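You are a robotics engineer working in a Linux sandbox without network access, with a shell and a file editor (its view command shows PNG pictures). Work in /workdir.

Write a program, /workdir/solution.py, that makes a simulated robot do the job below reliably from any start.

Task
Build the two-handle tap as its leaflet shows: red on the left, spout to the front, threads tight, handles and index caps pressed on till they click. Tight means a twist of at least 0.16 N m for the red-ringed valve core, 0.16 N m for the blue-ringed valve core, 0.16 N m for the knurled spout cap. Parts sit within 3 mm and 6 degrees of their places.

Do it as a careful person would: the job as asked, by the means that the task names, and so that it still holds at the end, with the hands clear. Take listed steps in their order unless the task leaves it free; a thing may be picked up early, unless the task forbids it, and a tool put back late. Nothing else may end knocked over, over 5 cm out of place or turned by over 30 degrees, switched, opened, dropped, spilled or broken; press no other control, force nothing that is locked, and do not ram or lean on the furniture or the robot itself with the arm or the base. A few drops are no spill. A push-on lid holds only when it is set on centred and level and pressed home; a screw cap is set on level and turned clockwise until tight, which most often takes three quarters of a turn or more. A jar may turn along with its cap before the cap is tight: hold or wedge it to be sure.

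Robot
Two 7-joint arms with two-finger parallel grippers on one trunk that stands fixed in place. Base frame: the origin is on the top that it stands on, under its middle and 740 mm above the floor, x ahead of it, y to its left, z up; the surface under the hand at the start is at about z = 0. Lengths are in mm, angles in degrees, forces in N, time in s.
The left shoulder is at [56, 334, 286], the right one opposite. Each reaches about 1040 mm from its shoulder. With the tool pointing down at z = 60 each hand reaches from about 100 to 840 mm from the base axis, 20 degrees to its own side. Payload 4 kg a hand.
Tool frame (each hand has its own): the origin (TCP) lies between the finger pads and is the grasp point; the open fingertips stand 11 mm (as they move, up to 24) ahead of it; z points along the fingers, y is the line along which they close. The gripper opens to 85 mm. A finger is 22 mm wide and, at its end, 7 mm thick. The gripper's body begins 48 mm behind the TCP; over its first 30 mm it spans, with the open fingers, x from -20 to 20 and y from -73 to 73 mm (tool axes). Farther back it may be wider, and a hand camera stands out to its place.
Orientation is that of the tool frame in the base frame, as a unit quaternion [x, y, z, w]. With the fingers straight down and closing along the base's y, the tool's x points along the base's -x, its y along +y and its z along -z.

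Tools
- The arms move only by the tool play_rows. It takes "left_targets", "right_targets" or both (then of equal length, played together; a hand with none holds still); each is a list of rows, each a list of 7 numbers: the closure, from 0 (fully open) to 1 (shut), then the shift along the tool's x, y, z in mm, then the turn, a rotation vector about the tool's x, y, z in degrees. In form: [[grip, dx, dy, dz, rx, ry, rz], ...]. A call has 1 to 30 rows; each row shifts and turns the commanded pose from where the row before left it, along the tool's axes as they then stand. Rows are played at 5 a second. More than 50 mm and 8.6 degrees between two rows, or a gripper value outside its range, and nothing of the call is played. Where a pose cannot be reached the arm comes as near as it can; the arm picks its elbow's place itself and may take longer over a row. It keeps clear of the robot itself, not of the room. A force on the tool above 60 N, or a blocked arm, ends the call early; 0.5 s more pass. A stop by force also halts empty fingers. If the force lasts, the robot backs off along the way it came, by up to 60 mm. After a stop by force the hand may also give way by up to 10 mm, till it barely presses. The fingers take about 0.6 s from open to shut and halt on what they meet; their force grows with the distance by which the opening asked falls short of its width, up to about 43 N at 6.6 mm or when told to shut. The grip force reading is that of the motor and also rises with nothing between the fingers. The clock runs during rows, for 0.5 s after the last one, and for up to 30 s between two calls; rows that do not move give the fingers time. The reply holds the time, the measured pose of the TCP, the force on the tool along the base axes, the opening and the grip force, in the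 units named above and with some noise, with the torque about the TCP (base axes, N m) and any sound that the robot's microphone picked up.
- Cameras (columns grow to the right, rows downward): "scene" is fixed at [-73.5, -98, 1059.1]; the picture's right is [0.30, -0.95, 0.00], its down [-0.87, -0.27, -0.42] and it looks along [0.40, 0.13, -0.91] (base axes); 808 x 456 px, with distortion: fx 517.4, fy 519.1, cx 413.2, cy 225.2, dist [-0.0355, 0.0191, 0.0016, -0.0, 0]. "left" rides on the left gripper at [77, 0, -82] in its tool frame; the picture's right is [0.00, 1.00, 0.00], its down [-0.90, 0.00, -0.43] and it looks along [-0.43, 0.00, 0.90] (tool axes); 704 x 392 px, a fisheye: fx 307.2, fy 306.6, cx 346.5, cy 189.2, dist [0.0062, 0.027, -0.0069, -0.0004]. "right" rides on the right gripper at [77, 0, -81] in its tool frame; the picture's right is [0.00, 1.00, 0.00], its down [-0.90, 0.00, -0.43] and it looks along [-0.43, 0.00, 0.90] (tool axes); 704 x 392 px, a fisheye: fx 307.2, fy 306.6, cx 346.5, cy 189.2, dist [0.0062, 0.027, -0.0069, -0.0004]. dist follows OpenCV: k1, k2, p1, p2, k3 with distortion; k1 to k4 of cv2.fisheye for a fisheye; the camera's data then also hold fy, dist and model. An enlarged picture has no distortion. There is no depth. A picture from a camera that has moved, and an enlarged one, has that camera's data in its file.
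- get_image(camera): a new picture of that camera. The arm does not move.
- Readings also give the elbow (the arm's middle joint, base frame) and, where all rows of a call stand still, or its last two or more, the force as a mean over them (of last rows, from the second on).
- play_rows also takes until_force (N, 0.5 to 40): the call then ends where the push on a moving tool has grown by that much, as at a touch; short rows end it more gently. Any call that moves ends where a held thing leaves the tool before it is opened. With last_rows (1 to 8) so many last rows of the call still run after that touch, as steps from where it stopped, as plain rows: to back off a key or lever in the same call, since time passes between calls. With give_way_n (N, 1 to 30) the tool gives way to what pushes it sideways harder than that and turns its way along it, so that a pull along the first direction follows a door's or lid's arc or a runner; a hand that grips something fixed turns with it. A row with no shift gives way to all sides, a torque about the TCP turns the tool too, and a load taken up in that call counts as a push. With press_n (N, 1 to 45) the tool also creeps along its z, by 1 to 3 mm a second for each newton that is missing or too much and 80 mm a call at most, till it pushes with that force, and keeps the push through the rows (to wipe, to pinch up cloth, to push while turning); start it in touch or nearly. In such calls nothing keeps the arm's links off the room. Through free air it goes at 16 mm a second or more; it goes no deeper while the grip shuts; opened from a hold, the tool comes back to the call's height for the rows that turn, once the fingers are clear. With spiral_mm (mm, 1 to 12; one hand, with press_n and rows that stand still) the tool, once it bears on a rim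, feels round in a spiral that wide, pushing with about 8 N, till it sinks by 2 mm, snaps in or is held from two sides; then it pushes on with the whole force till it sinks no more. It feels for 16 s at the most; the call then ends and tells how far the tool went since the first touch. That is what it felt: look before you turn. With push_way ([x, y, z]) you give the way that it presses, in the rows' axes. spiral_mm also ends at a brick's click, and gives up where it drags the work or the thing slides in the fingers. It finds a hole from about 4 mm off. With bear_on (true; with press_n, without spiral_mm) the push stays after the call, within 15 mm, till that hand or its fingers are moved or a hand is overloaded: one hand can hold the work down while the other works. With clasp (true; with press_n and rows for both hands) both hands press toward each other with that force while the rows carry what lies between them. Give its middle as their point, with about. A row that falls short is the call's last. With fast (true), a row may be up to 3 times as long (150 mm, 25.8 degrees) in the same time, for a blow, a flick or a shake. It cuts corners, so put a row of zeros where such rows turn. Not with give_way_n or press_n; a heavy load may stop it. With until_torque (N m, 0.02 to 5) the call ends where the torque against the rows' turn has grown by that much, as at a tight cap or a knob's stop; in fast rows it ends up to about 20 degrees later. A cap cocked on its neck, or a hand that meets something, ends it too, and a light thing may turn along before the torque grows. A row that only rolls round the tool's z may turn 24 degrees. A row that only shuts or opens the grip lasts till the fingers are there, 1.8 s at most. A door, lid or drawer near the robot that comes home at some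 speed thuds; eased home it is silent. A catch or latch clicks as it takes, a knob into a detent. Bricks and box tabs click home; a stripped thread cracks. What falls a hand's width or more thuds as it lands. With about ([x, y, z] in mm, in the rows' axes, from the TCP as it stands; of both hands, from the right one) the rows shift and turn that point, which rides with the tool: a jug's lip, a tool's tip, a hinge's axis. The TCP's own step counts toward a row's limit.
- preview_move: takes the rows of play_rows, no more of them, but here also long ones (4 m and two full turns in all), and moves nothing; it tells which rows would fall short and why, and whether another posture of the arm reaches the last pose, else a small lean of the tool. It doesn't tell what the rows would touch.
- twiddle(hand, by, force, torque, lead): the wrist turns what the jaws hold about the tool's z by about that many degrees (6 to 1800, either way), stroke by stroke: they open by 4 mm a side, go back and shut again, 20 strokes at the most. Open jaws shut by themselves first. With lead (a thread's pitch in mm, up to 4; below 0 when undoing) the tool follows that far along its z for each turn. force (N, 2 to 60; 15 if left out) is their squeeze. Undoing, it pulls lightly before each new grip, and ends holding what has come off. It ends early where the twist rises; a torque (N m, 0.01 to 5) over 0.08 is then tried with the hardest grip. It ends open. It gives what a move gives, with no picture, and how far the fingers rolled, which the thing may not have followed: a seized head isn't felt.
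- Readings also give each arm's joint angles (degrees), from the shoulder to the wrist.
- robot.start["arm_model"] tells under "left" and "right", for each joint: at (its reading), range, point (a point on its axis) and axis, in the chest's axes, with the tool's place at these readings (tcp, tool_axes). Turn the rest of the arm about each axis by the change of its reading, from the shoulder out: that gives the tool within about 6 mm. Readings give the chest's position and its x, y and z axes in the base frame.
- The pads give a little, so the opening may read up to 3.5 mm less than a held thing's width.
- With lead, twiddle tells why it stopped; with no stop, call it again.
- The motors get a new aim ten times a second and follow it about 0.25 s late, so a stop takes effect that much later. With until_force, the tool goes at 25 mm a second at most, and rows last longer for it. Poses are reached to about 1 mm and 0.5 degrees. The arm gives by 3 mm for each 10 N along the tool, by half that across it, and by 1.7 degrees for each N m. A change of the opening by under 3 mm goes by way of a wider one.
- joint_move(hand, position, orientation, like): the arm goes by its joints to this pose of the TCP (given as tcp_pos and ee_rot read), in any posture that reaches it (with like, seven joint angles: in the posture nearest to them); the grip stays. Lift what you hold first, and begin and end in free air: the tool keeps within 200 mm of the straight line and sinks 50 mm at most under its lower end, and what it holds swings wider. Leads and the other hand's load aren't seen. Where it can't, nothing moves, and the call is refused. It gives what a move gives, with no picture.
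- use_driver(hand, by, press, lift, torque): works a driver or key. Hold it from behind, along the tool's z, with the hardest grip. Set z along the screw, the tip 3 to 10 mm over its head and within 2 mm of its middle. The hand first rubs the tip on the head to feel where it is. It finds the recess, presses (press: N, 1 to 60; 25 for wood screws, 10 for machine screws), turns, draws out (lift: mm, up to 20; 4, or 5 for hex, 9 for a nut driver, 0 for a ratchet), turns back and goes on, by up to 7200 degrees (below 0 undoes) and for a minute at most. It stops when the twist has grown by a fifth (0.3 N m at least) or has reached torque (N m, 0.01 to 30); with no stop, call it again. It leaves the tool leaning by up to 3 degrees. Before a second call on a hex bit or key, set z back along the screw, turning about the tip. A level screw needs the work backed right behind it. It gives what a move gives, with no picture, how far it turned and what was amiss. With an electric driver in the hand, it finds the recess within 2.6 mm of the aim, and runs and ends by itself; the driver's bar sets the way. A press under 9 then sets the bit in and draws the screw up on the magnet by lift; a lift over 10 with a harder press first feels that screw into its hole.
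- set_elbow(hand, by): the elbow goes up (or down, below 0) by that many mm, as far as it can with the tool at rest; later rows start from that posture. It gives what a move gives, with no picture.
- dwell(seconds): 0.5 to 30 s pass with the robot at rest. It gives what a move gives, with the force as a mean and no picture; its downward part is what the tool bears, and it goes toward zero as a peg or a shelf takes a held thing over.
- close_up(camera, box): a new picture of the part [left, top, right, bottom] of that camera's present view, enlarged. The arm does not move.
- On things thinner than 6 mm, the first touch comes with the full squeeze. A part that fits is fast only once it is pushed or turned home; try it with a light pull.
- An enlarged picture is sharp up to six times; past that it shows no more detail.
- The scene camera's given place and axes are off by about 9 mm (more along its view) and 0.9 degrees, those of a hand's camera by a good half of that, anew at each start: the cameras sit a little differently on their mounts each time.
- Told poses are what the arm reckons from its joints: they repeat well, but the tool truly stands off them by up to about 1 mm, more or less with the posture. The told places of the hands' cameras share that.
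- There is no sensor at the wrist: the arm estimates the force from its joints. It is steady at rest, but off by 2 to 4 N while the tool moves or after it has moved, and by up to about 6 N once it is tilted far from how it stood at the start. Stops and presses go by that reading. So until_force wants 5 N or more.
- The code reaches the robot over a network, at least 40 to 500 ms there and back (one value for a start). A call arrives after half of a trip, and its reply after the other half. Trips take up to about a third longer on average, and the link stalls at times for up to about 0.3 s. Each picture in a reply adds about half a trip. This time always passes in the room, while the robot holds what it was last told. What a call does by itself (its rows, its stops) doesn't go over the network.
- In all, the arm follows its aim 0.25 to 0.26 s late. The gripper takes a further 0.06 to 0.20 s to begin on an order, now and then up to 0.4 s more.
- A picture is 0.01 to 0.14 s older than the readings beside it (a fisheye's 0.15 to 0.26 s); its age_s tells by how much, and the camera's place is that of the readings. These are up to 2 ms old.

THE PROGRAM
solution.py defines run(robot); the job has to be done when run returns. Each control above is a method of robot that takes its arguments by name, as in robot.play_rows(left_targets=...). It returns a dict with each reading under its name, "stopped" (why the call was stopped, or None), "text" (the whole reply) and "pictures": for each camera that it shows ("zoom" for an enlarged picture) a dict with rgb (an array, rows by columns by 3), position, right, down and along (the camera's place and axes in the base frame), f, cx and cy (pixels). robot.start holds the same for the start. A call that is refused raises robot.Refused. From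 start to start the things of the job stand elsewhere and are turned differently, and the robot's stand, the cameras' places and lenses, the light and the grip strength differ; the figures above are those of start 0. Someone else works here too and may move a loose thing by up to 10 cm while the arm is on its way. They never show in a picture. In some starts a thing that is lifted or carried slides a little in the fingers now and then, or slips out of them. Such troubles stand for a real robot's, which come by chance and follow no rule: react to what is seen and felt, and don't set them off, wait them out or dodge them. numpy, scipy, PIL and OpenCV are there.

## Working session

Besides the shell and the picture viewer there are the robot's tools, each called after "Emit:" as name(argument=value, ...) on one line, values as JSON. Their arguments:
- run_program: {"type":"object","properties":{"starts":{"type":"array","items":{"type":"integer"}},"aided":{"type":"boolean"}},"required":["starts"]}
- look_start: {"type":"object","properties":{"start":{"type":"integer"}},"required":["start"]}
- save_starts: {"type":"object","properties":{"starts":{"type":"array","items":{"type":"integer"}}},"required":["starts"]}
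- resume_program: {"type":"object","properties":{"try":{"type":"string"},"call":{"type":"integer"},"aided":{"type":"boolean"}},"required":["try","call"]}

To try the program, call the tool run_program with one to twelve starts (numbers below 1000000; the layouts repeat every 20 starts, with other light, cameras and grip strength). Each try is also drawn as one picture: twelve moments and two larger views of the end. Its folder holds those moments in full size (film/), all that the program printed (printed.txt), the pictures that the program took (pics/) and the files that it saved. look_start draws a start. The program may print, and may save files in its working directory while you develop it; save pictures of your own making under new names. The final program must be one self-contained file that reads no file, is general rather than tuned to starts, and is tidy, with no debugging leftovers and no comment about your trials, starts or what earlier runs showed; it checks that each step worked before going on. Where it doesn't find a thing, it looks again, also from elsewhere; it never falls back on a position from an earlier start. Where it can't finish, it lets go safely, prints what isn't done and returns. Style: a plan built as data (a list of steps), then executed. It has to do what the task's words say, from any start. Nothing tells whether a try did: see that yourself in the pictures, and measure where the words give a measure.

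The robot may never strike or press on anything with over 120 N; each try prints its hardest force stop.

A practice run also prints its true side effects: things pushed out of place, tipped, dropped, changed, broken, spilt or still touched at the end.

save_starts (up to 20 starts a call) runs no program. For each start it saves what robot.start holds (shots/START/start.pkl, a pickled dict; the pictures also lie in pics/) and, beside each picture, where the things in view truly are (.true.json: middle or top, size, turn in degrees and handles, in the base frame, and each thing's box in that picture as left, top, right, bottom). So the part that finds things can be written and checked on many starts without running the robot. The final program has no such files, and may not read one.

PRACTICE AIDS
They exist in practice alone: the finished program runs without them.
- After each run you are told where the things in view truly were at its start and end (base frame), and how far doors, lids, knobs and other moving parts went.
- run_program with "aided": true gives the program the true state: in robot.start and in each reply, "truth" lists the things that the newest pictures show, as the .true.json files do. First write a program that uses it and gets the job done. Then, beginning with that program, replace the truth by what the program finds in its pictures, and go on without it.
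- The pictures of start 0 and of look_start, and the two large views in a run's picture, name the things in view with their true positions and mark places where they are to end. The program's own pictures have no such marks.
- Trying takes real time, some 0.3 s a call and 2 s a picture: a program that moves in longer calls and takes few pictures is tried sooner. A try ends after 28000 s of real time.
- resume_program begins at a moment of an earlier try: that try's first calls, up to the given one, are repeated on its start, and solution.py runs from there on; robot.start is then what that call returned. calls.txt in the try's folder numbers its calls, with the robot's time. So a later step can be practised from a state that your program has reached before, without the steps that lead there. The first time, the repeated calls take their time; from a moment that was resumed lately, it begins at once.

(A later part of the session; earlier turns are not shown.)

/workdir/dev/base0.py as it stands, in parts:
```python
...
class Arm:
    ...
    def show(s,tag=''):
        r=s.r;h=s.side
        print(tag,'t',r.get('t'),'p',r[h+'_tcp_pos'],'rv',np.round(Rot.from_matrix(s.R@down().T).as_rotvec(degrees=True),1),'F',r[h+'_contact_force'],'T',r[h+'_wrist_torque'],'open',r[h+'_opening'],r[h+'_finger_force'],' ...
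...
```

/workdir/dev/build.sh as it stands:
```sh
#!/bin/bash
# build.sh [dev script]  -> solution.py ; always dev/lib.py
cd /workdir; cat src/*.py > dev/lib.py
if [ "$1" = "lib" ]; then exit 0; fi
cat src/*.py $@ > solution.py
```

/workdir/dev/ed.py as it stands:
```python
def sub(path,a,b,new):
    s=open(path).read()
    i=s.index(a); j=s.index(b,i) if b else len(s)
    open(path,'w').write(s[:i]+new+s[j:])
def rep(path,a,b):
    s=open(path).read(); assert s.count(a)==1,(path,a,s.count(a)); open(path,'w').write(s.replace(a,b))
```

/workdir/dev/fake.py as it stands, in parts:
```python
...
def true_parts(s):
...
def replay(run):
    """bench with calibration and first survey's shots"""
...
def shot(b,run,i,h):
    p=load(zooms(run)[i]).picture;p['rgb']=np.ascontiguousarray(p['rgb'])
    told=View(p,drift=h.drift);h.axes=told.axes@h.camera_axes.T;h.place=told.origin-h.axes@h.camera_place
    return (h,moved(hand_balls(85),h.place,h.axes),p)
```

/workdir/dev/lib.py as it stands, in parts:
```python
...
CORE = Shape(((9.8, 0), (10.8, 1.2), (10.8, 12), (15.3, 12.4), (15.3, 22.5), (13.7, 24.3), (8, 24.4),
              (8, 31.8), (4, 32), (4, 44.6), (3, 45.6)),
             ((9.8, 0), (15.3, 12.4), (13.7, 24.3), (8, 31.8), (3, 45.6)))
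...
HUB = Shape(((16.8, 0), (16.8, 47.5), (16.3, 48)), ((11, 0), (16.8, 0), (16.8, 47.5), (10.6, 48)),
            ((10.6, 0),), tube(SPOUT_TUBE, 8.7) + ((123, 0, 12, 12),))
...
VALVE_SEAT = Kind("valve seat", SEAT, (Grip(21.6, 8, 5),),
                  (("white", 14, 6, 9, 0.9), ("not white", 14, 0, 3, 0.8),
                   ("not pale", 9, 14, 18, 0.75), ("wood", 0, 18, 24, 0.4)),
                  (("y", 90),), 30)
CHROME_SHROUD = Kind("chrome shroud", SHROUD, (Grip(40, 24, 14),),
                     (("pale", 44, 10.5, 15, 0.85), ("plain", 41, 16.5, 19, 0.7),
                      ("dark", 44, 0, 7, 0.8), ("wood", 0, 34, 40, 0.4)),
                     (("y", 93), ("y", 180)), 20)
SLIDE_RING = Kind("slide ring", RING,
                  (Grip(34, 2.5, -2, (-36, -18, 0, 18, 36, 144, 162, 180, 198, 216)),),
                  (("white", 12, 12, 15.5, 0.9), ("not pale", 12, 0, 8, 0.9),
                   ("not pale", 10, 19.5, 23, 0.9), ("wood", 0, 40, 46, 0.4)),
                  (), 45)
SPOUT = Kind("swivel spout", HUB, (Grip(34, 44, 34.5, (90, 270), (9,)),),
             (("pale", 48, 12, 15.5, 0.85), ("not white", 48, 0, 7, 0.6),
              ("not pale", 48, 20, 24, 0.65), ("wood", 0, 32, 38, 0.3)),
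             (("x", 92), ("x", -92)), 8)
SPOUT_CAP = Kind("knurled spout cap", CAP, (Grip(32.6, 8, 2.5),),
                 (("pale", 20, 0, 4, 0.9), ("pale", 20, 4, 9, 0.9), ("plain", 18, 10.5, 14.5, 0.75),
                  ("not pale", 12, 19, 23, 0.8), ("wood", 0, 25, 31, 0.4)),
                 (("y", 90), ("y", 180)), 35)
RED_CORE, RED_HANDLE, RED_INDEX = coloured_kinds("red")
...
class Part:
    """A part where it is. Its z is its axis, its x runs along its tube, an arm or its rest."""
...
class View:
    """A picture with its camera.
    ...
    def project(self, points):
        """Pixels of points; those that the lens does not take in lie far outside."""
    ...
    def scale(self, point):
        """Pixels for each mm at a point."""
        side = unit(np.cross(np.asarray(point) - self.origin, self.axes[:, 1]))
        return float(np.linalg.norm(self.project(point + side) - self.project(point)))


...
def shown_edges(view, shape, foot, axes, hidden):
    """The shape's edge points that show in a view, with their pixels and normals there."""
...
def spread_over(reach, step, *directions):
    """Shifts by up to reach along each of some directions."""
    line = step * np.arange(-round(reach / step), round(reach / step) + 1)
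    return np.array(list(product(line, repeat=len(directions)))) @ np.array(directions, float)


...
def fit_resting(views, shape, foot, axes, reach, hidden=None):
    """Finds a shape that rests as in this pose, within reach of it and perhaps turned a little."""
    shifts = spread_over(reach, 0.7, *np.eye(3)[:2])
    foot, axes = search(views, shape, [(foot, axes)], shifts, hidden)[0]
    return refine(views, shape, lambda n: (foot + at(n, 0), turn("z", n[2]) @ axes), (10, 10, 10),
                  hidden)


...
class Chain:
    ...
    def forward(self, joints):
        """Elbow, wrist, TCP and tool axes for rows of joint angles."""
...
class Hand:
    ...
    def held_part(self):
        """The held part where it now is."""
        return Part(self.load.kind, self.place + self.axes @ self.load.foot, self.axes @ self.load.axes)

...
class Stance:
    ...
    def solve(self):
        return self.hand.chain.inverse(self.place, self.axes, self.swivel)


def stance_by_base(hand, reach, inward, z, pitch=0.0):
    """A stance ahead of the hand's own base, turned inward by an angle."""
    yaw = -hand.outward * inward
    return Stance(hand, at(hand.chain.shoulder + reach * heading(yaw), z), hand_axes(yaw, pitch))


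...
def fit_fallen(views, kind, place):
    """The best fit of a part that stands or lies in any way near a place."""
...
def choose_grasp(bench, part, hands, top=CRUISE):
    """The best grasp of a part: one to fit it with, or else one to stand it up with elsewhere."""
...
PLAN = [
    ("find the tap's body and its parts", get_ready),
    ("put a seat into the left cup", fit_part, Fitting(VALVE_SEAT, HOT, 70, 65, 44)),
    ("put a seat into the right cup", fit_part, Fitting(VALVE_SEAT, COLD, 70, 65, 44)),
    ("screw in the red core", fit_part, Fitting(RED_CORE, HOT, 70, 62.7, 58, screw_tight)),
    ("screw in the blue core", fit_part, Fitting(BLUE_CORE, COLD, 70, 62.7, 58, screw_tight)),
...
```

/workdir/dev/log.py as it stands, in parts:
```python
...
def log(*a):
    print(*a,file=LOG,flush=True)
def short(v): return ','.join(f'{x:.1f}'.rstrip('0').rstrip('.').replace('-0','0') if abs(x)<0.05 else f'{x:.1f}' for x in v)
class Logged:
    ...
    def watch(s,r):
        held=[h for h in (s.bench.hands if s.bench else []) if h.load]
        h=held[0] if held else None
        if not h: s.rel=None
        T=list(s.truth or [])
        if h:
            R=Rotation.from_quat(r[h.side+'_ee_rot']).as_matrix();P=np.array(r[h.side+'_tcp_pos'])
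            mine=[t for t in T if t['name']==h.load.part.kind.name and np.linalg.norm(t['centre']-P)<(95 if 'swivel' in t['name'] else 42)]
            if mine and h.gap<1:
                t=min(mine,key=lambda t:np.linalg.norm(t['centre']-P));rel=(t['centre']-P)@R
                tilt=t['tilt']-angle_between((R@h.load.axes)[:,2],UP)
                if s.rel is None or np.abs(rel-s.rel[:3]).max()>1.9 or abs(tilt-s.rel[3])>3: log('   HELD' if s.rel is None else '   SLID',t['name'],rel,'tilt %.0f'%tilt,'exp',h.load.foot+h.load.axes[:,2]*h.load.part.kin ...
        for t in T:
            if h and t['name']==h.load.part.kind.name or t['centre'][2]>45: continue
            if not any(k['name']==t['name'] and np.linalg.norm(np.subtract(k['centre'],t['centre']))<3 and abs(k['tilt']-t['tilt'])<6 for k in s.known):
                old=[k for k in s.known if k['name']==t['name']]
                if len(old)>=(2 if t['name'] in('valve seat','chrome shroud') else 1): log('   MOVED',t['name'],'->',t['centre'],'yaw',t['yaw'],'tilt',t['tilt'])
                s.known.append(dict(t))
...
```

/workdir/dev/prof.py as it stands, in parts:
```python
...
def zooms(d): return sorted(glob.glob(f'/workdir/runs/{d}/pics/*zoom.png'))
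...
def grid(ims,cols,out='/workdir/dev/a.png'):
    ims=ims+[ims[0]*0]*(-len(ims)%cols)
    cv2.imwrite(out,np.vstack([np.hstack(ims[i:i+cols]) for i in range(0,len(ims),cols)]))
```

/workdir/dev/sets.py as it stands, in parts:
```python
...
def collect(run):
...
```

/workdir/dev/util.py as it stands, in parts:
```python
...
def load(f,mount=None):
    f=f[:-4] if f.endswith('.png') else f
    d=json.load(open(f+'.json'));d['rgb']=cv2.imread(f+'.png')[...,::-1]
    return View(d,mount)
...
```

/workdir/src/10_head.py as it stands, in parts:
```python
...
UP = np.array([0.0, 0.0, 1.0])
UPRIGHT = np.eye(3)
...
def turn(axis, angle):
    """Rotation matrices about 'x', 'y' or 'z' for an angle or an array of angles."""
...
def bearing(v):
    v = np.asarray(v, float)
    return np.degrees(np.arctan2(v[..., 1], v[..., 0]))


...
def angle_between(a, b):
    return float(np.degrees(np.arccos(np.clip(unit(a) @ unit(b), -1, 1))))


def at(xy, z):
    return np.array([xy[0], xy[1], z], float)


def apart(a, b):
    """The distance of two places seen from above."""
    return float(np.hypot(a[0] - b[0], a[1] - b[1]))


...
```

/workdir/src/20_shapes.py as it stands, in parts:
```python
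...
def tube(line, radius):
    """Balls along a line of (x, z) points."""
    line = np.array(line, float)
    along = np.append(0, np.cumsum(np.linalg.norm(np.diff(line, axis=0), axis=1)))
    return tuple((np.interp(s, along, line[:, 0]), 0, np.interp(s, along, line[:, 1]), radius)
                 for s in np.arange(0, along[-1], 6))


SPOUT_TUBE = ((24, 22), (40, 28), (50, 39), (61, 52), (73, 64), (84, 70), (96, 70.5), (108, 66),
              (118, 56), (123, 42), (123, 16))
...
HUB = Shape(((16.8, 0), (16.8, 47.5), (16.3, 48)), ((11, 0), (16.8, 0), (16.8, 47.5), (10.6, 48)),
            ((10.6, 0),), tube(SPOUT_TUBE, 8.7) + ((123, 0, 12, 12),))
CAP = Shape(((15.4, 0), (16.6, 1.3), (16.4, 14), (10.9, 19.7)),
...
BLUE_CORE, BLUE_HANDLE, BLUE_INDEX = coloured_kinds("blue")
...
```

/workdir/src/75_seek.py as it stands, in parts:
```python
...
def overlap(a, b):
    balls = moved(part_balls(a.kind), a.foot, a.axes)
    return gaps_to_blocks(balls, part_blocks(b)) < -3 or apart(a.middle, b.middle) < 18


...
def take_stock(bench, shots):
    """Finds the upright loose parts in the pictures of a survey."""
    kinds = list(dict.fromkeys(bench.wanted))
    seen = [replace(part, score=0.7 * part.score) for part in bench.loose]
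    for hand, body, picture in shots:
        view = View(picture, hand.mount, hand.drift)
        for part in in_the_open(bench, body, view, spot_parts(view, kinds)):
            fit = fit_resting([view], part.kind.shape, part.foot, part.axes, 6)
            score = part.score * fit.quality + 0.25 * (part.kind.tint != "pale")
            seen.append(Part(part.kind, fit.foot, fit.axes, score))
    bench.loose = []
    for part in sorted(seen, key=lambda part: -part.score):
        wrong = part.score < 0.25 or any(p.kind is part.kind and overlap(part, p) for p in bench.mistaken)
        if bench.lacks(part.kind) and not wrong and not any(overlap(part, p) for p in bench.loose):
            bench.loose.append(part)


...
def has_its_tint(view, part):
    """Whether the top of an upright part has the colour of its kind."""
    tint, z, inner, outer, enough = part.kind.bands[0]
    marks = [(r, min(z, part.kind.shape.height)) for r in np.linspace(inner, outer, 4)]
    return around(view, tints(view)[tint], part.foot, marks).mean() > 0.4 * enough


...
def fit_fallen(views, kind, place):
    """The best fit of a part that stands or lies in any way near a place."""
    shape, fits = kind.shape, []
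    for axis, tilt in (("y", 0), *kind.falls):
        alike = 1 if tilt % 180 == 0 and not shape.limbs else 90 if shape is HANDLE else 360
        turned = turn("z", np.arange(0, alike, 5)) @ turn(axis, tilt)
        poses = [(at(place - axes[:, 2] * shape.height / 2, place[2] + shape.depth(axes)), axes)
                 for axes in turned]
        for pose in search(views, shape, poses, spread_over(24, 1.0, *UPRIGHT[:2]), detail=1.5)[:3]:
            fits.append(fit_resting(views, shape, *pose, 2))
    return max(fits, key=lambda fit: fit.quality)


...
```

```bash
cd /workdir && python - <<'E'
import sys; sys.path.insert(0,'dev')
from ed import *
rep('src/75_seek.py','''    for part in sorted(seen, key=lambda part: -part.score):
        wrong = any(p.kind is part.kind and apart(p.foot, part.foot) < 12 for p in bench.mistaken)
''','''    for part in sorted(seen, key=lambda part: -part.score):
        wrong = part.score < 0.25 or any(p.kind is part.kind and overlap(part, p) for p in bench.mistaken)
''')
E
dev/build.sh lib
cat > dev/ev_close.py <<'E'
import sys,time; sys.path.insert(0,'/workdir/dev')
from sets import *
from multiprocessing import Pool
def one(run):
    out=[]
    for kind,v,foot,axes,hid,what,tool in collect(run):
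        if what!='table': continue
        f=fit_resting([v],kind.shape,foot,axes,7)
        g=fit_resting([v],kind.shape,foot+UP*kind.shape.height,axes@turn('y',180),7)
        out.append((kind.name.split()[-1]+str(kind.shape.height),f.quality,g.quality,has_its_tint(v,Part(kind,f.foot,f.axes))))
    return out
if __name__=='__main__':
    R=sum(Pool(2).map(one,['013_start0']+[f'014_start{k}' for k in (21,22,23,25,26,27)]),[])
    for n in sorted({r[0] for r in R}):
        A=np.array([r[1:] for r in R if r[0]==n],float)
        print(n,len(A),'q',A[:,0].min().round(2),A[:,0].mean().round(2),'flip max',A[:,1].max().round(2),'min margin',(A[:,0]-A[:,1]).min().round(2),'tint',A[:,2].mean())
E
OMP_NUM_THREADS=1 python dev/ev_close.py
grep -n "cu \|TRUTH\|MOVED" runs/016_start0/log.txt | cut -c1-120 | sed -n '24,44p'
```

```text
cap17 2 q 0.85 0.88 flip max 0.67 min margin 0.23 tint 1.0
cap19.7 2 q 0.81 0.83 flip max 0.31 min margin 0.52 tint 1.0
core45.6 19 q 0.75 0.82 flip max 0.47 min margin 0.34 tint 1.0
handle24 7 q 0.68 0.7 flip max 0.52 min margin 0.16 tint 1.0
ring5 2 q 0.84 0.85 flip max 0.93 min margin -0.08 tint 1.0
seat14 15 q 0.9 0.93 flip max 0.97 min margin -0.02 tint 1.0
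shroud44 8 q 0.76 0.83 flip max 0.39 min margin 0.4 tint 1.0
spout48 2 q 0.52 0.53 flip max 0.46 min margin 0.06 tint 1.0
95:  #72 cu r > pic23
98:  #75 cu r > pic24
101:  #77 cu r > pic25
116:  #88 cu l > pic26
120:  #91 cu l > pic27
128:   MOVED blue-ringed valve core -> [230.0, -86.0, 15.0] yaw -112.0 tilt 90
131:  #99 cu r > pic28
134:  #101 cu r > pic29
136:  #103 cu r > pic30
138:  #105 cu r > pic31
142:  #108 cu l > pic32
156:  #119 cu r > pic33
160:  #122 cu r > pic34
171:  #131 cu l > pic35
174:  #133 cu l > pic36
176:  #135 cu l > pic37
178:  #137 cu l > pic38
181:  #139 cu l > pic39
195:  #150 cu r > pic40
199:  #153 cu r > pic41
209:  #161 cu l > pic42
```

```bash
cd /workdir && cat >> dev/sets.py <<'E'
def overlay(v,shape,foot,axes,hidden=None,size=None,radius=None):
    im=v.rgb[...,::-1].copy()
    for p in shown_edges(v,shape,foot,axes,hidden)[1]: cv2.circle(im,tuple(np.round(p*16).astype(int)),12,(0,255,0),-1,cv2.LINE_AA,4)
    if radius:
        mid=foot+axes[:,2]*shape.height/2;c=v.project(mid);r=radius*v.scale(mid);im=cv2.getRectSubPix(im,(int(2*r),)*2,tuple(map(float,c)))
    return cv2.resize(im,(size,size),interpolation=cv2.INTER_AREA) if size else im
E
python - <<'E'
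import sys,time; sys.path.insert(0,'/workdir/dev')
from sets import *
ims=[]
for run in ['013_start0','014_start22']:
  for kind,v,foot,axes,hid,what,tool in collect(run):
    if kind is SPOUT and what=='table':
        f=fit_resting([v],kind.shape,foot,axes,7);ims.append(overlay(v,HUB,f.foot,f.axes));print(f.foot,bearing(f.axes[:,0]),f.quality)
for run,pics,place in (('016_start0',(29,30,31),(230,-86)),('015_start0',(26,27,28),(316,-166))):
    b,_,s=replay(run);h=b.hands[1]
    V=[View(shot(b,run,i,h)[2],h.mount,h.drift) for i in pics]
    t=time.process_time();f=fit_fallen(V,RED_CORE,at(place,0)+[7,-9,0]);p=Part(RED_CORE,f.foot,f.axes)
    print(p.middle,p.tilt,bearing(p.axes[:,2]),f.quality,time.process_time()-t,[round(fit_resting([v],CORE,f.foot,f.axes,7).quality,2) for v in V])
    print([round(fit_fallen(V,k,at(place,0)).quality,2) for k in (VALVE_SEAT,CHROME_SHROUD,SPOUT_CAP,RED_INDEX,SLIDE_RING)])
    ims.append(np.vstack([np.hstack([overlay(v,CORE,f.foot,f.axes,size=352,radius=36) for v in vv]) for vv in (V[:2],V[1:])]))
grid(ims,2)
E
```

```text
[ 439.75 -144.94    0.  ] -87.86594203880018 0.5206611570247934
[ 453.43 -325.95    0.  ] -88.91879595439146 0.5302197802197802
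[230.67 -85.95  15.3 ] 90.0 157.9760145339267 0.7558790593505039 23.790442978 [np.float64(0.79), np.float64(0.69), np.float64(0.79)]
[np.float64(0.39), np.float64(0.25), np.float64(0.39), np.float64(0.47), np.float64(0.33)]
[ 316.41 -166.23   13.77] 118.00000000000001 85.95288857044876 0.6512549537648613 23.109704416999996 [np.float64(0.74), np.float64(0.79), np.float64(0.58)]
[np.float64(0.27), np.float64(0.19), np.float64(0.35), np.float64(0.35), np.float64(0.28)]
```

View /workdir/dev/a.png

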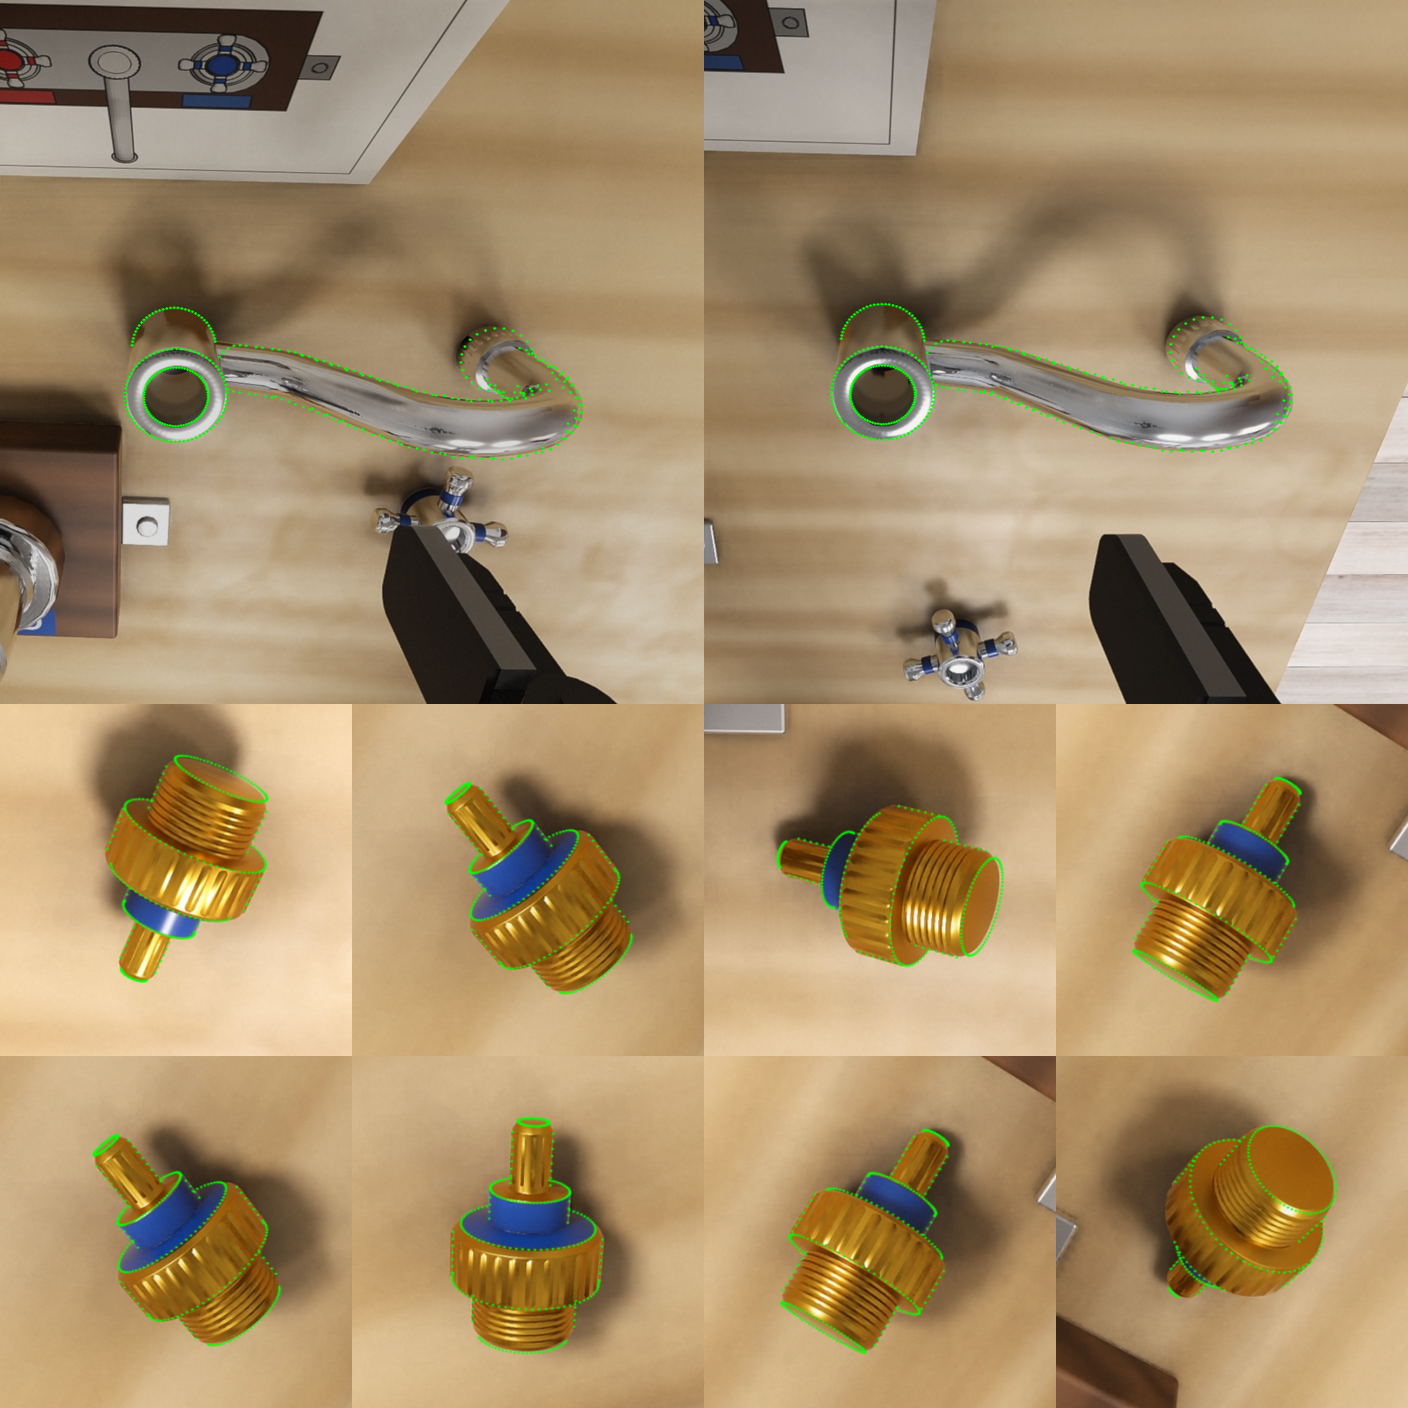

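```bash
cd /workdir && python - <<'E'
import sys; sys.path.insert(0,'dev')
from ed import *
rep('src/75_seek.py','np.arange(0, alike, 5)','np.arange(0, alike, 4 if shape.limbs else 9)')
rep('src/75_seek.py','spread_over(24, 1.0, *UPRIGHT[:2]), detail=1.5)','spread_over(24, 1.3, *UPRIGHT[:2]), detail=1.2)')
rep('src/20_shapes.py','tube(SPOUT_TUBE, 8.7) + ((123, 0, 12, 12),)','tube(SPOUT_TUBE, 8.2) + ((123, 0, 11, 11),)')
rep('dev/log.py',"h.load.part.kind.name and np","h.load.kind.name and np")
s=open('dev/log.py').read().replace('h.load.part.kind','h.load.kind');open('dev/log.py','w').write(s)
E
cat > dev/t_full.py <<'E'

import pickle,traceback
_run=run
def wrap_fn(name,show):
    f=globals()[name]
    def g(*a,**k):
        t=time.process_time()
        try: r=f(*a,**k)
        except Trouble as e: log('   !',name,e);raise
        s=show(r,*a)
        if s: log('  ',name,s,'cpu%.1f'%(time.process_time()-t))
        return r
    globals()[name]=g
def sp(p): return p and f"{p.kind.name} [{short(p.foot)}] yaw{p.yaw:.0f} tilt{p.tilt:.0f} s{p.score:.2f}"
def ss(s): return f"{s.hand.side} [{short(s.place)}] yaw{bearing(s.axes[:,0]):.0f} pitch{-np.degrees(np.arcsin(s.axes[2,0])):.0f} sw{s.swivel} cost{s.cost:.0f}"
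def sf(f): return f"[{short(f.foot)}] yaw{bearing(f.axes[:,0]):.0f} tilt{angle_between(f.axes[:,2],UP):.1f} q{f.quality:.2f}"
def after_ready(r,b):
    pickle.dump({h.side:(h.mount,h.drift,h.board.middle,h.board.yaw,h.camera_place,h.camera_axes) for h in b.hands},open('cal.pkl','wb'))
    pickle.dump(vars(b.room),open('room.pkl','wb'));return str([h.board for h in b.hands])
wrap_fn('get_ready',after_ready)
wrap_fn('take_stock',lambda r,b,s:'; '.join(map(sp,b.loose)))
wrap_fn('choose_grasp',lambda r,*a:ss(r.stance)+f' gap{r.gap} pinch[{short(r.load.pinched)}]')
QS=[]
wrap_fn('fit_resting',lambda r,*a:QS.append(r.quality))
wrap_fn('look_closely',lambda r,b,h,p:sp(p)+' q%.2f'%QS[-1])
wrap_fn('fit_held',lambda r,v,s,foot,axes,piv,tool,hid:f"d[{short((r.foot-foot)@tool)}] lean{angle_between(r.axes[:,2],axes[:,2]):.1f} q{r.quality:.2f}")
wrap_fn('fit_on_station',lambda r,v,board,f,*a:f.kind.name+' '+sf(r)+' dz%.1f'%(r.foot[2]-f.home))
wrap_fn('fit_fallen',lambda r,*a:sf(r))
wrap_fn('has_its_tint',lambda r,*a:None if r else 'FALSE')
wrap_fn('lower',lambda r,h,f:'foot z%.1f'%h.held_part().foot[2])
wrap_fn('set_down',lambda r,*a:sp(r))
PLAN[0]=(PLAN[0][0],get_ready)
_carry=carry_out
def carry_out(bench,title,*a):
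    bench.hands[0].robot.bench=bench;log('=====',title,'cpu%.0f'%time.process_time());return _carry(bench,title,*a)
_print=print
def print(*a,**k):
    if 'file' in k: return _print(*a,**k)
    log('!!!!!',*a);_print(str(a[0]).replace('Trouble while trying to ','')[:130])
def run(robot):
    try: _run(Logged(robot))
    except Exception as e: log(traceback.format_exc());print(repr(e)[:150])
E
dev/build.sh dev/log.py dev/t_full.py; python - <<'E'
import sys,time; sys.path.insert(0,'/workdir/dev')
from sets import *
for run in ['013_start0','014_start22']:
  for kind,v,foot,axes,hid,what,tool in collect(run):
    if kind is SPOUT and what=='table':
        f=fit_resting([v],kind.shape,foot,axes,7);print(f.foot,bearing(f.axes[:,0]),f.quality)
for run,pics,place in (('016_start0',(29,30,31),(230,-86)),('015_start0',(26,27,28),(316,-166))):
    b,_,s=replay(run);h=b.hands[1]
    V=[View(shot(b,run,i,h)[2],h.mount,h.drift) for i in pics]
    t=time.process_time();f=fit_fallen(V,RED_CORE,at(place,0)+[7,-9,0]);p=Part(RED_CORE,f.foot,f.axes)
    print(p.middle,p.tilt,bearing(p.axes[:,2]),f.quality,time.process_time()-t)
    b.loose=[Part(*x) for x in true_parts(s) if x[0] is not BLUE_CORE]+[p]
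    b.hands[0].joints=stance_by_base(b.hands[0], 445, 12, 650, -30).solve()[0];b.hands[0].place=b.hands[0].chain.forward(b.hands[0].joints)[2]
    t=time.process_time();g=choose_grasp(b,p,[h]);print(g.stance.place,g.stance.axes[:,2],g.stance.cost,g.load.pinched,time.process_time()-t)
E
```

```text
[ 439.9  -144.95    0.  ] -87.73841575134315 0.4973821989528796
[ 453.36 -325.98    0.  ] -88.75060307627678 0.5104166666666666
[230.71 -85.9   15.3 ] 90.0 158.20119845690675 0.7477578475336323 8.084397537000001
[230.11 -85.66  26.98] [ 0.39 -0.16 -0.91] 34.70229112798934 [ 0.    0.   12.89] 0.13154918399999893
[ 316.49 -166.3    13.77] 118.00000000000001 87.2920035056147 0.6251655629139072 8.195389522999998
[ 316.29 -170.54   25.56] [ 0. -0. -1.] 102.89919118230068 [0.   0.   9.54] 0.2536783180000022
```

Emit:
run_program(starts=[26], aided=true)

```text
start 26: the program ran to its end; ended at 683 s after 229 calls; force stops 0; side effects: none; picture: runs/017_start26/film.png
truly, at the start (base frame, mm): valve seat middle [165.0, 252.0, 7.0], turned -171.0 degrees; chrome shroud middle [207.0, -45.0, 22.0], turned 27.0 degrees; valve seat middle [448.0, -52.0, 7.0], turned -49.0 degrees; chrome shroud middle [202.0, -284.0, 22.0], turned 176.0 degrees; slide ring middle [421.0, 139.0, 10.0], turned -56.0 degrees; swivel spout middle [454.0, -207.0, 40.0], turned -3.0 degrees; red-ringed valve core middle [214.0, 88.0, 23.0], turned 106.0 degrees; red-ringed cross handle middle [459.0, 261.0, 12.0], turned -86.0 degrees; red index cap middle [238.0, 202.0, 8.0], turned -128.0 degrees; blue-ringed valve core middle [265.0, -221.0, 23.0], turned -60.0 degrees; blue-ringed cross handle middle [353.0, -261.0, 12.0], turned -90.0 degrees; blue index cap middle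 [272.0, -340.0, 8.0], turned -84.0 degrees; knurled spout cap middle [568.0, 231.0, 10.0], turned -146.0 degrees; ring rest middle [421.0, 139.0, 4.0], turned -56.0 degrees; two-handle tap leaflet middle [615.0, -56.0, 133.0], turned -94.0 degrees
truly, at the end (base frame, mm): valve seat middle [165.0, 252.0, 7.0], turned -171.0 degrees; chrome shroud middle [207.0, -45.0, 22.0], turned 27.0 degrees; valve seat middle [355.0, 22.0, 51.0], turned -28.0 degrees; chrome shroud middle [202.0, -284.0, 22.0], turned 176.0 degrees; slide ring middle [421.0, 139.0, 10.0], turned -56.0 degrees; swivel spout middle [454.0, -207.0, 40.0], turned -3.0 degrees; red-ringed valve core middle [214.0, 88.0, 23.0], turned 106.0 degrees; red-ringed cross handle middle [459.0, 261.0, 12.0], turned -86.0 degrees; red index cap middle [238.0, 202.0, 8.0], turned -128.0 degrees; blue-ringed valve core middle [265.0, -221.0, 23.0], turned -60.0 degrees; blue-ringed cross handle middle [353.0, -261.0, 12.0], turned -90.0 degrees; blue index cap middle [272.0, -340.0, 8.0], turned -84.0 degrees; knurled spout cap middle [568.0, 231.0, 10.0], turned -146.0 degrees
put a seat into the left cup: the valve seat is not seen in its place
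put a seat into the left cup: the right hand has no clear way
put a seat into the left cup: the right hand cannot get a view of the valve seat
put a seat into the left cup: the right hand cannot get a view of the valve seat
put a seat into the left cup: the left hand has no clear way
put a seat into the left cup: the left hand has no clear way
put a seat into the left cup: the left hand has no clear way
put a seat into the left cup: the left hand has no clear way
put a seat into the left cup: the left hand has no clear way
take the hands away: the left hand has no clear way
take the hands away: the left hand has no clear way
take the hands away: the left hand has no clear way
take the hands away: the left hand has no clear way
take the hands away: the left hand has no clear way
take the hands away: the left hand has no clear way
take the hands away: the left hand has no clear way
take the hands away: the left hand has no clear way
take the hands away: the left hand has no clear way
Not done: put a seat into the left cup; put a seat into the right cup; screw in the red core; screw in the blue core; put on the l
```

```bash
cd /workdir && awk '/===== put a seat into the left/,0' runs/017_start26/log.txt | cut -c1-190 | head -40; grep -n "fit_on_st\|tint\|!!!\|fit_fallen" runs/017_start26/log.txt | cut -c1-150 | head -30; grep -B4 -m1 "right hand has no clear" runs/017_start26/log.txt | cut -c1-200;  grep -B6 -m1 "left hand has no clear" runs/017_start26/log.txt | cut -c1-200
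```

```text
===== put a seat into the left cup cpu33
   choose_grasp right [448.7,-51.7,28.9] yaw90 pitch-0 sw0 cost-16 gap39.6 pinch[0,0,20.9] cpu0.1
  #45 jm r > t130 p[449.0,-51.1,140.3] F[-1.6,0.5,-0.3] T0.06 o85.1 q[34,33,-2,94,2,53,53]
  #46 cu r > pic18
   look_closely valve seat [448.5,-52.4,0] yaw15 tilt0 s0.71 q0.90 cpu0.3
   choose_grasp right [448.5,-52.4,28.9] yaw60 pitch-0 sw0 cost-17 gap39.6 pinch[0,0,20.9] cpu0.0
  #47 rows r 1x[0.5,0,0,0] > t134 p[448.7,-51.2,140.2] F[-1.1,0,-0.1] T0.0 o40.0
  #48 jm r > t136 p[448.5,-52.1,140.0] F[-0.2,0.9,-0.4] T0.1 o40.0 q[35,33,0,94,0,53,24]
  #49 rows r 18x[0.5,0,0,4.8] until_force=9 > t140 p[448.1,-52.8,53.6] F[1.2,1.5,0.3] T0.03 o40.0
  #50 cu r > pic19
   look_closely valve seat [448.3,-52.3,0] yaw0 tilt0 s0.71 q0.93 cpu0.3
  #51 rows r 6x[0.5,0,0,4.2] until_force=9 > t143 p[449.1,-53.0,28.3] F[-0.1,2.2,0.1] T0.1 o40.0
  #52 rows r 1x[1.0,0,0,0] > t144 p[449.0,-53.1,28.1] F[0.4,1.6,-0.3] T0.15 o20.3
  #53 rows r 6x[1.0,0,0,-18.5] > t146 p[448.4,-51.8,140.3] F[0.2,1.4,-2.5] T0.01 o20.3
   HELD valve seat [ 1.1  0.1 21.3] tilt -0 exp [ 0.4 -0.  21.1]
  #54 jm r > t148 p[355.3,22.2,190.1] F[1.4,-0.6,-0.3] T-0.07 o20.3 q[49,27,-2,94,1,59,24]
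  #55 cu r > pic20
   fit_held d[0.4,0,-0.3] lean0.0 q0.86 cpu0.2
  #56 rows r 18x[1.0,0,0,4.9] until_force=9 > t152 p[354.9,21.6,101.9] F[-0.3,2.3,0.3] T0.37 o20.3
  #57 rows r 5x[1.0,0,0,2.4] until_force=8 > t154 p[355.2,21.4,94.3] F[-0.5,1.2,0.8] T0.09 o20.3 stopped in row 5: TOUCH
   lower foot z66.5 cpu0.0
  #58 rows r 1x[0.6,0,0,0] > t155 p[355.3,21.5,94.3] F[-0.4,1.4,0.1] T0.07 o30.8
  #59 rows r 5x[0.6,0,0,-19.2] > t157 p[355.3,21.2,190.4] F[0,1.1,-2.6] T-0.06 o30.8
  #60 rows r 1x[0,0,0,0] > t159 p[355.5,21.4,190.5] F[0,0.9,-1.7] T-0.08 o85.1
  #61 cu r > pic21
   fit_on_station valve seat [355.5,21.8,43.7] yaw-0 tilt0.0 q0.78 dz-0.3 cpu0.1
   has_its_tint FALSE cpu0.0
!!!!! Trouble while trying to put a seat into the left cup: the valve seat is not seen in its place
  #62 jm r > t160 p[354.8,22.1,209.7] F[0.6,1.6,-1.7] T0.02 o85.1 q[49,26,-2,92,1,62,19]
  #63 cu r > pic22
   fit_on_station valve seat [356.0,21.7,43.2] yaw-1 tilt0.0 q0.77 dz-0.8 cpu0.1
   has_its_tint FALSE cpu0.0
  #64 jm r > t164 p[495.0,-237.3,651.0] F[-1.3,1.6,-0.9] T-0.15 o85.1 q[15,8,5,38,-2,103,1]
  #65 jm l > t166 p[400.8,251.4,520.3] F[0.7,-1.9,-1.0] T-0.05 o85.1 q[16,-3,3,72,0,96,0]
  #66 cu l > pic23
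  #67 cu l > pic24
  #68 jm r > t169 p[400.8,-251.2,520.4] F[-0.7,1.6,-0.3] T0.17 o85.1 q[16,-3,3,72,0,96,0]
  #69 cu r > pic25
  #70 cu r > pic26
  #71 jm l > t171 p[374.3,215.5,419.8] F[-1.5,-3.2,-1.2] T-0.08 o85.1 q[19,6,-1,80,0,98,0]
73:   fit_on_station valve seat [355.5,21.8,43.7] yaw-0 tilt0.0 q0.78 dz-0.3 cpu0.1
74:   has_its_tint FALSE cpu0.0
75:!!!!! Trouble while trying to put a seat into the left cup: the valve seat is not seen in its place
78:   fit_on_station valve seat [356.0,21.7,43.2] yaw-1 tilt0.0 q0.77 dz-0.8 cpu0.1
79:   has_its_tint FALSE cpu0.0
101:   fit_fallen [469.0,-197.6,10.8] yaw-164 tilt90.0 q0.18 cpu1.6
108:   fit_fallen [221.3,59.0,10.8] yaw109 tilt90.0 q0.09 cpu1.7
117:   fit_fallen [117.5,-62.7,0] yaw0 tilt0.0 q0.00 cpu1.5
119:!!!!! Trouble while trying to put a seat into the left cup: the right hand has no clear way
122:   fit_on_station valve seat [355.9,22.6,44.9] yaw-5 tilt0.0 q0.82 dz0.9 cpu0.1
123:   has_its_tint FALSE cpu0.1
145:   fit_fallen [454.3,-200.2,10.8] yaw7 tilt90.0 q0.21 cpu1.2
152:   fit_fallen [221.7,58.9,10.8] yaw104 tilt90.0 q0.11 cpu1.5
161:   fit_fallen [120.9,-61.2,0] yaw0 tilt0.0 q0.00 cpu1.5
168:   fit_fallen [-64.2,-98.6,10.8] yaw-2 tilt90.0 q0.15 cpu1.5
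169:!!!!! Trouble while trying to put a seat into the left cup: the right hand cannot get a view of the valve seat
172:   fit_on_station valve seat [355.5,23.0,44.1] yaw7 tilt0.0 q0.86 dz0.1 cpu0.1
173:   has_its_tint FALSE cpu0.1
195:   fit_fallen [454.3,-200.0,10.8] yaw9 tilt90.0 q0.21 cpu1.5
202:   fit_fallen [220.4,58.9,10.8] yaw101 tilt90.0 q0.15 cpu1.1
210:   fit_fallen [120.7,-61.2,0] yaw0 tilt0.0 q0.00 cpu1.3
217:   fit_fallen [-63.9,-81.4,10.8] yaw-2 tilt90.0 q0.19 cpu1.4
218:!!!!! Trouble while trying to put a seat into the left cup: the right hand cannot get a view of the valve seat
221:   fit_on_station valve seat [355.3,22.5,42.9] yaw-6 tilt0.0 q0.84 dz-1.1 cpu0.1
222:   has_its_tint FALSE cpu0.0
244:   fit_fallen [468.0,-198.5,10.8] yaw-171 tilt90.0 q0.20 cpu1.1
251:   fit_fallen [219.9,58.6,10.8] yaw100 tilt90.0 q0.10 cpu1.2
260:   fit_fallen [117.9,-62.0,0] yaw0 tilt0.0 q0.00 cpu1.0
267:   fit_fallen [-64.1,-94.9,10.8] yaw0 tilt90.0 q0.23 cpu1.1
274:   fit_fallen [-67.0,-270.4,10.8] yaw-0 tilt90.0 q0.25 cpu1.5
  #96 jm l > t273 p[125.5,-55.3,140.4] F[0,-0.1,-0.6] T0.0 o85.1 q[80,23,0,112,0,45,-100]
  #97 cu l > pic39
   fit_fallen [117.5,-62.7,0] yaw0 tilt0.0 q0.00 cpu1.5
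  #98 jm l > t281 p[495.1,237.9,650.1] F[-1.2,-1.4,-2.7] T-0.03 o85.1 q[14,8,4,38,-1,104,1]
!!!!! Trouble while trying to put a seat into the left cup: the right hand has no clear way
  #225 cu l > pic103
  #226 jm l > t682 p[-46.6,-253.4,140.1] F[-0.1,-3.2,-0.5] T-0.01 o85.1 q[99,47,-2,67,2,67,79]
  #227 cu l > pic104
  #228 jm l > t683 p[-46.6,-253.5,140.1] F[0.3,-2.5,0] T0.02 o85.1 q[99,47,-2,67,2,67,79]
  #229 cu l > pic105
   fit_fallen [-67.0,-270.4,10.8] yaw-0 tilt90.0 q0.25 cpu1.5
!!!!! Trouble while trying to put a seat into the left cup: the left hand has no clear way
```

```bash
cd /workdir && grep -n "jm" runs/017_start26/log.txt | tail -12 | cut -c1-150; python - <<'E'
import sys,time; sys.path.insert(0,'/workdir/dev')
from sets import *
Z=zooms('017_start26')
grid([cv2.resize(cv2.imread(Z[i]),(470,470),interpolation=cv2.INTER_AREA) for i in (21,30,38,101,104,len(Z)-16)],3)
E
```

```text
249:  #208 jm r > t628 p[217.6,40.4,139.5] F[-0.6,1.2,0.1] T0.04 o85.1 q[67,25,0,109,0,46,100]
252:  #210 jm r > t635 p[495.3,-237.5,650.1] F[-0.9,1.6,0.2] T-0.2 o85.1 q[13,8,2,38,-1,104,0]
253:  #211 jm l > t640 p[12.4,-96.5,279.9] F[-1.5,-1.1,-0.9] T-0.05 o85.1 q[94,18,-4,90,1,72,63]
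255:  #213 jm l > t645 p[125.7,-56.3,239.9] F[-0.8,-2.6,-0.3] T-0.09 o85.1 q[79,15,-2,101,0,63,0]
256:  #214 jm l > t646 p[125.9,-56.0,139.6] F[-1.4,-0.8,1.2] T0.03 o85.1 q[80,24,0,111,0,45,0]
258:  #216 jm l > t653 p[126.0,-56.1,139.6] F[-0.6,-1.0,0.4] T-0.04 o85.1 q[81,24,1,112,0,45,-100]
261:  #218 jm l > t662 p[-43.9,-104.5,140.3] F[0,-2.4,0.2] T0.01 o85.1 q[79,35,-37,100,25,54,37]
263:  #220 jm l > t666 p[-43.8,-104.3,139.9] F[-1.1,-0.3,-0.4] T0.0 o85.1 q[81,34,-34,100,23,53,-20]
265:  #222 jm l > t670 p[-43.6,-104.3,139.7] F[-2.2,-0.6,-0.5] T-0.01 o85.1 q[81,34,-33,100,22,53,-80]
268:  #224 jm l > t680 p[-47.4,-253.6,140.1] F[-0.2,-1.7,-0.7] T0.02 o85.1 q[99,47,-2,67,2,67,79]
270:  #226 jm l > t682 p[-46.6,-253.4,140.1] F[-0.1,-3.2,-0.5] T-0.01 o85.1 q[99,47,-2,67,2,67,79]
272:  #228 jm l > t683 p[-46.6,-253.5,140.1] F[0.3,-2.5,0] T0.02 o85.1 q[99,47,-2,67,2,67,79]
```

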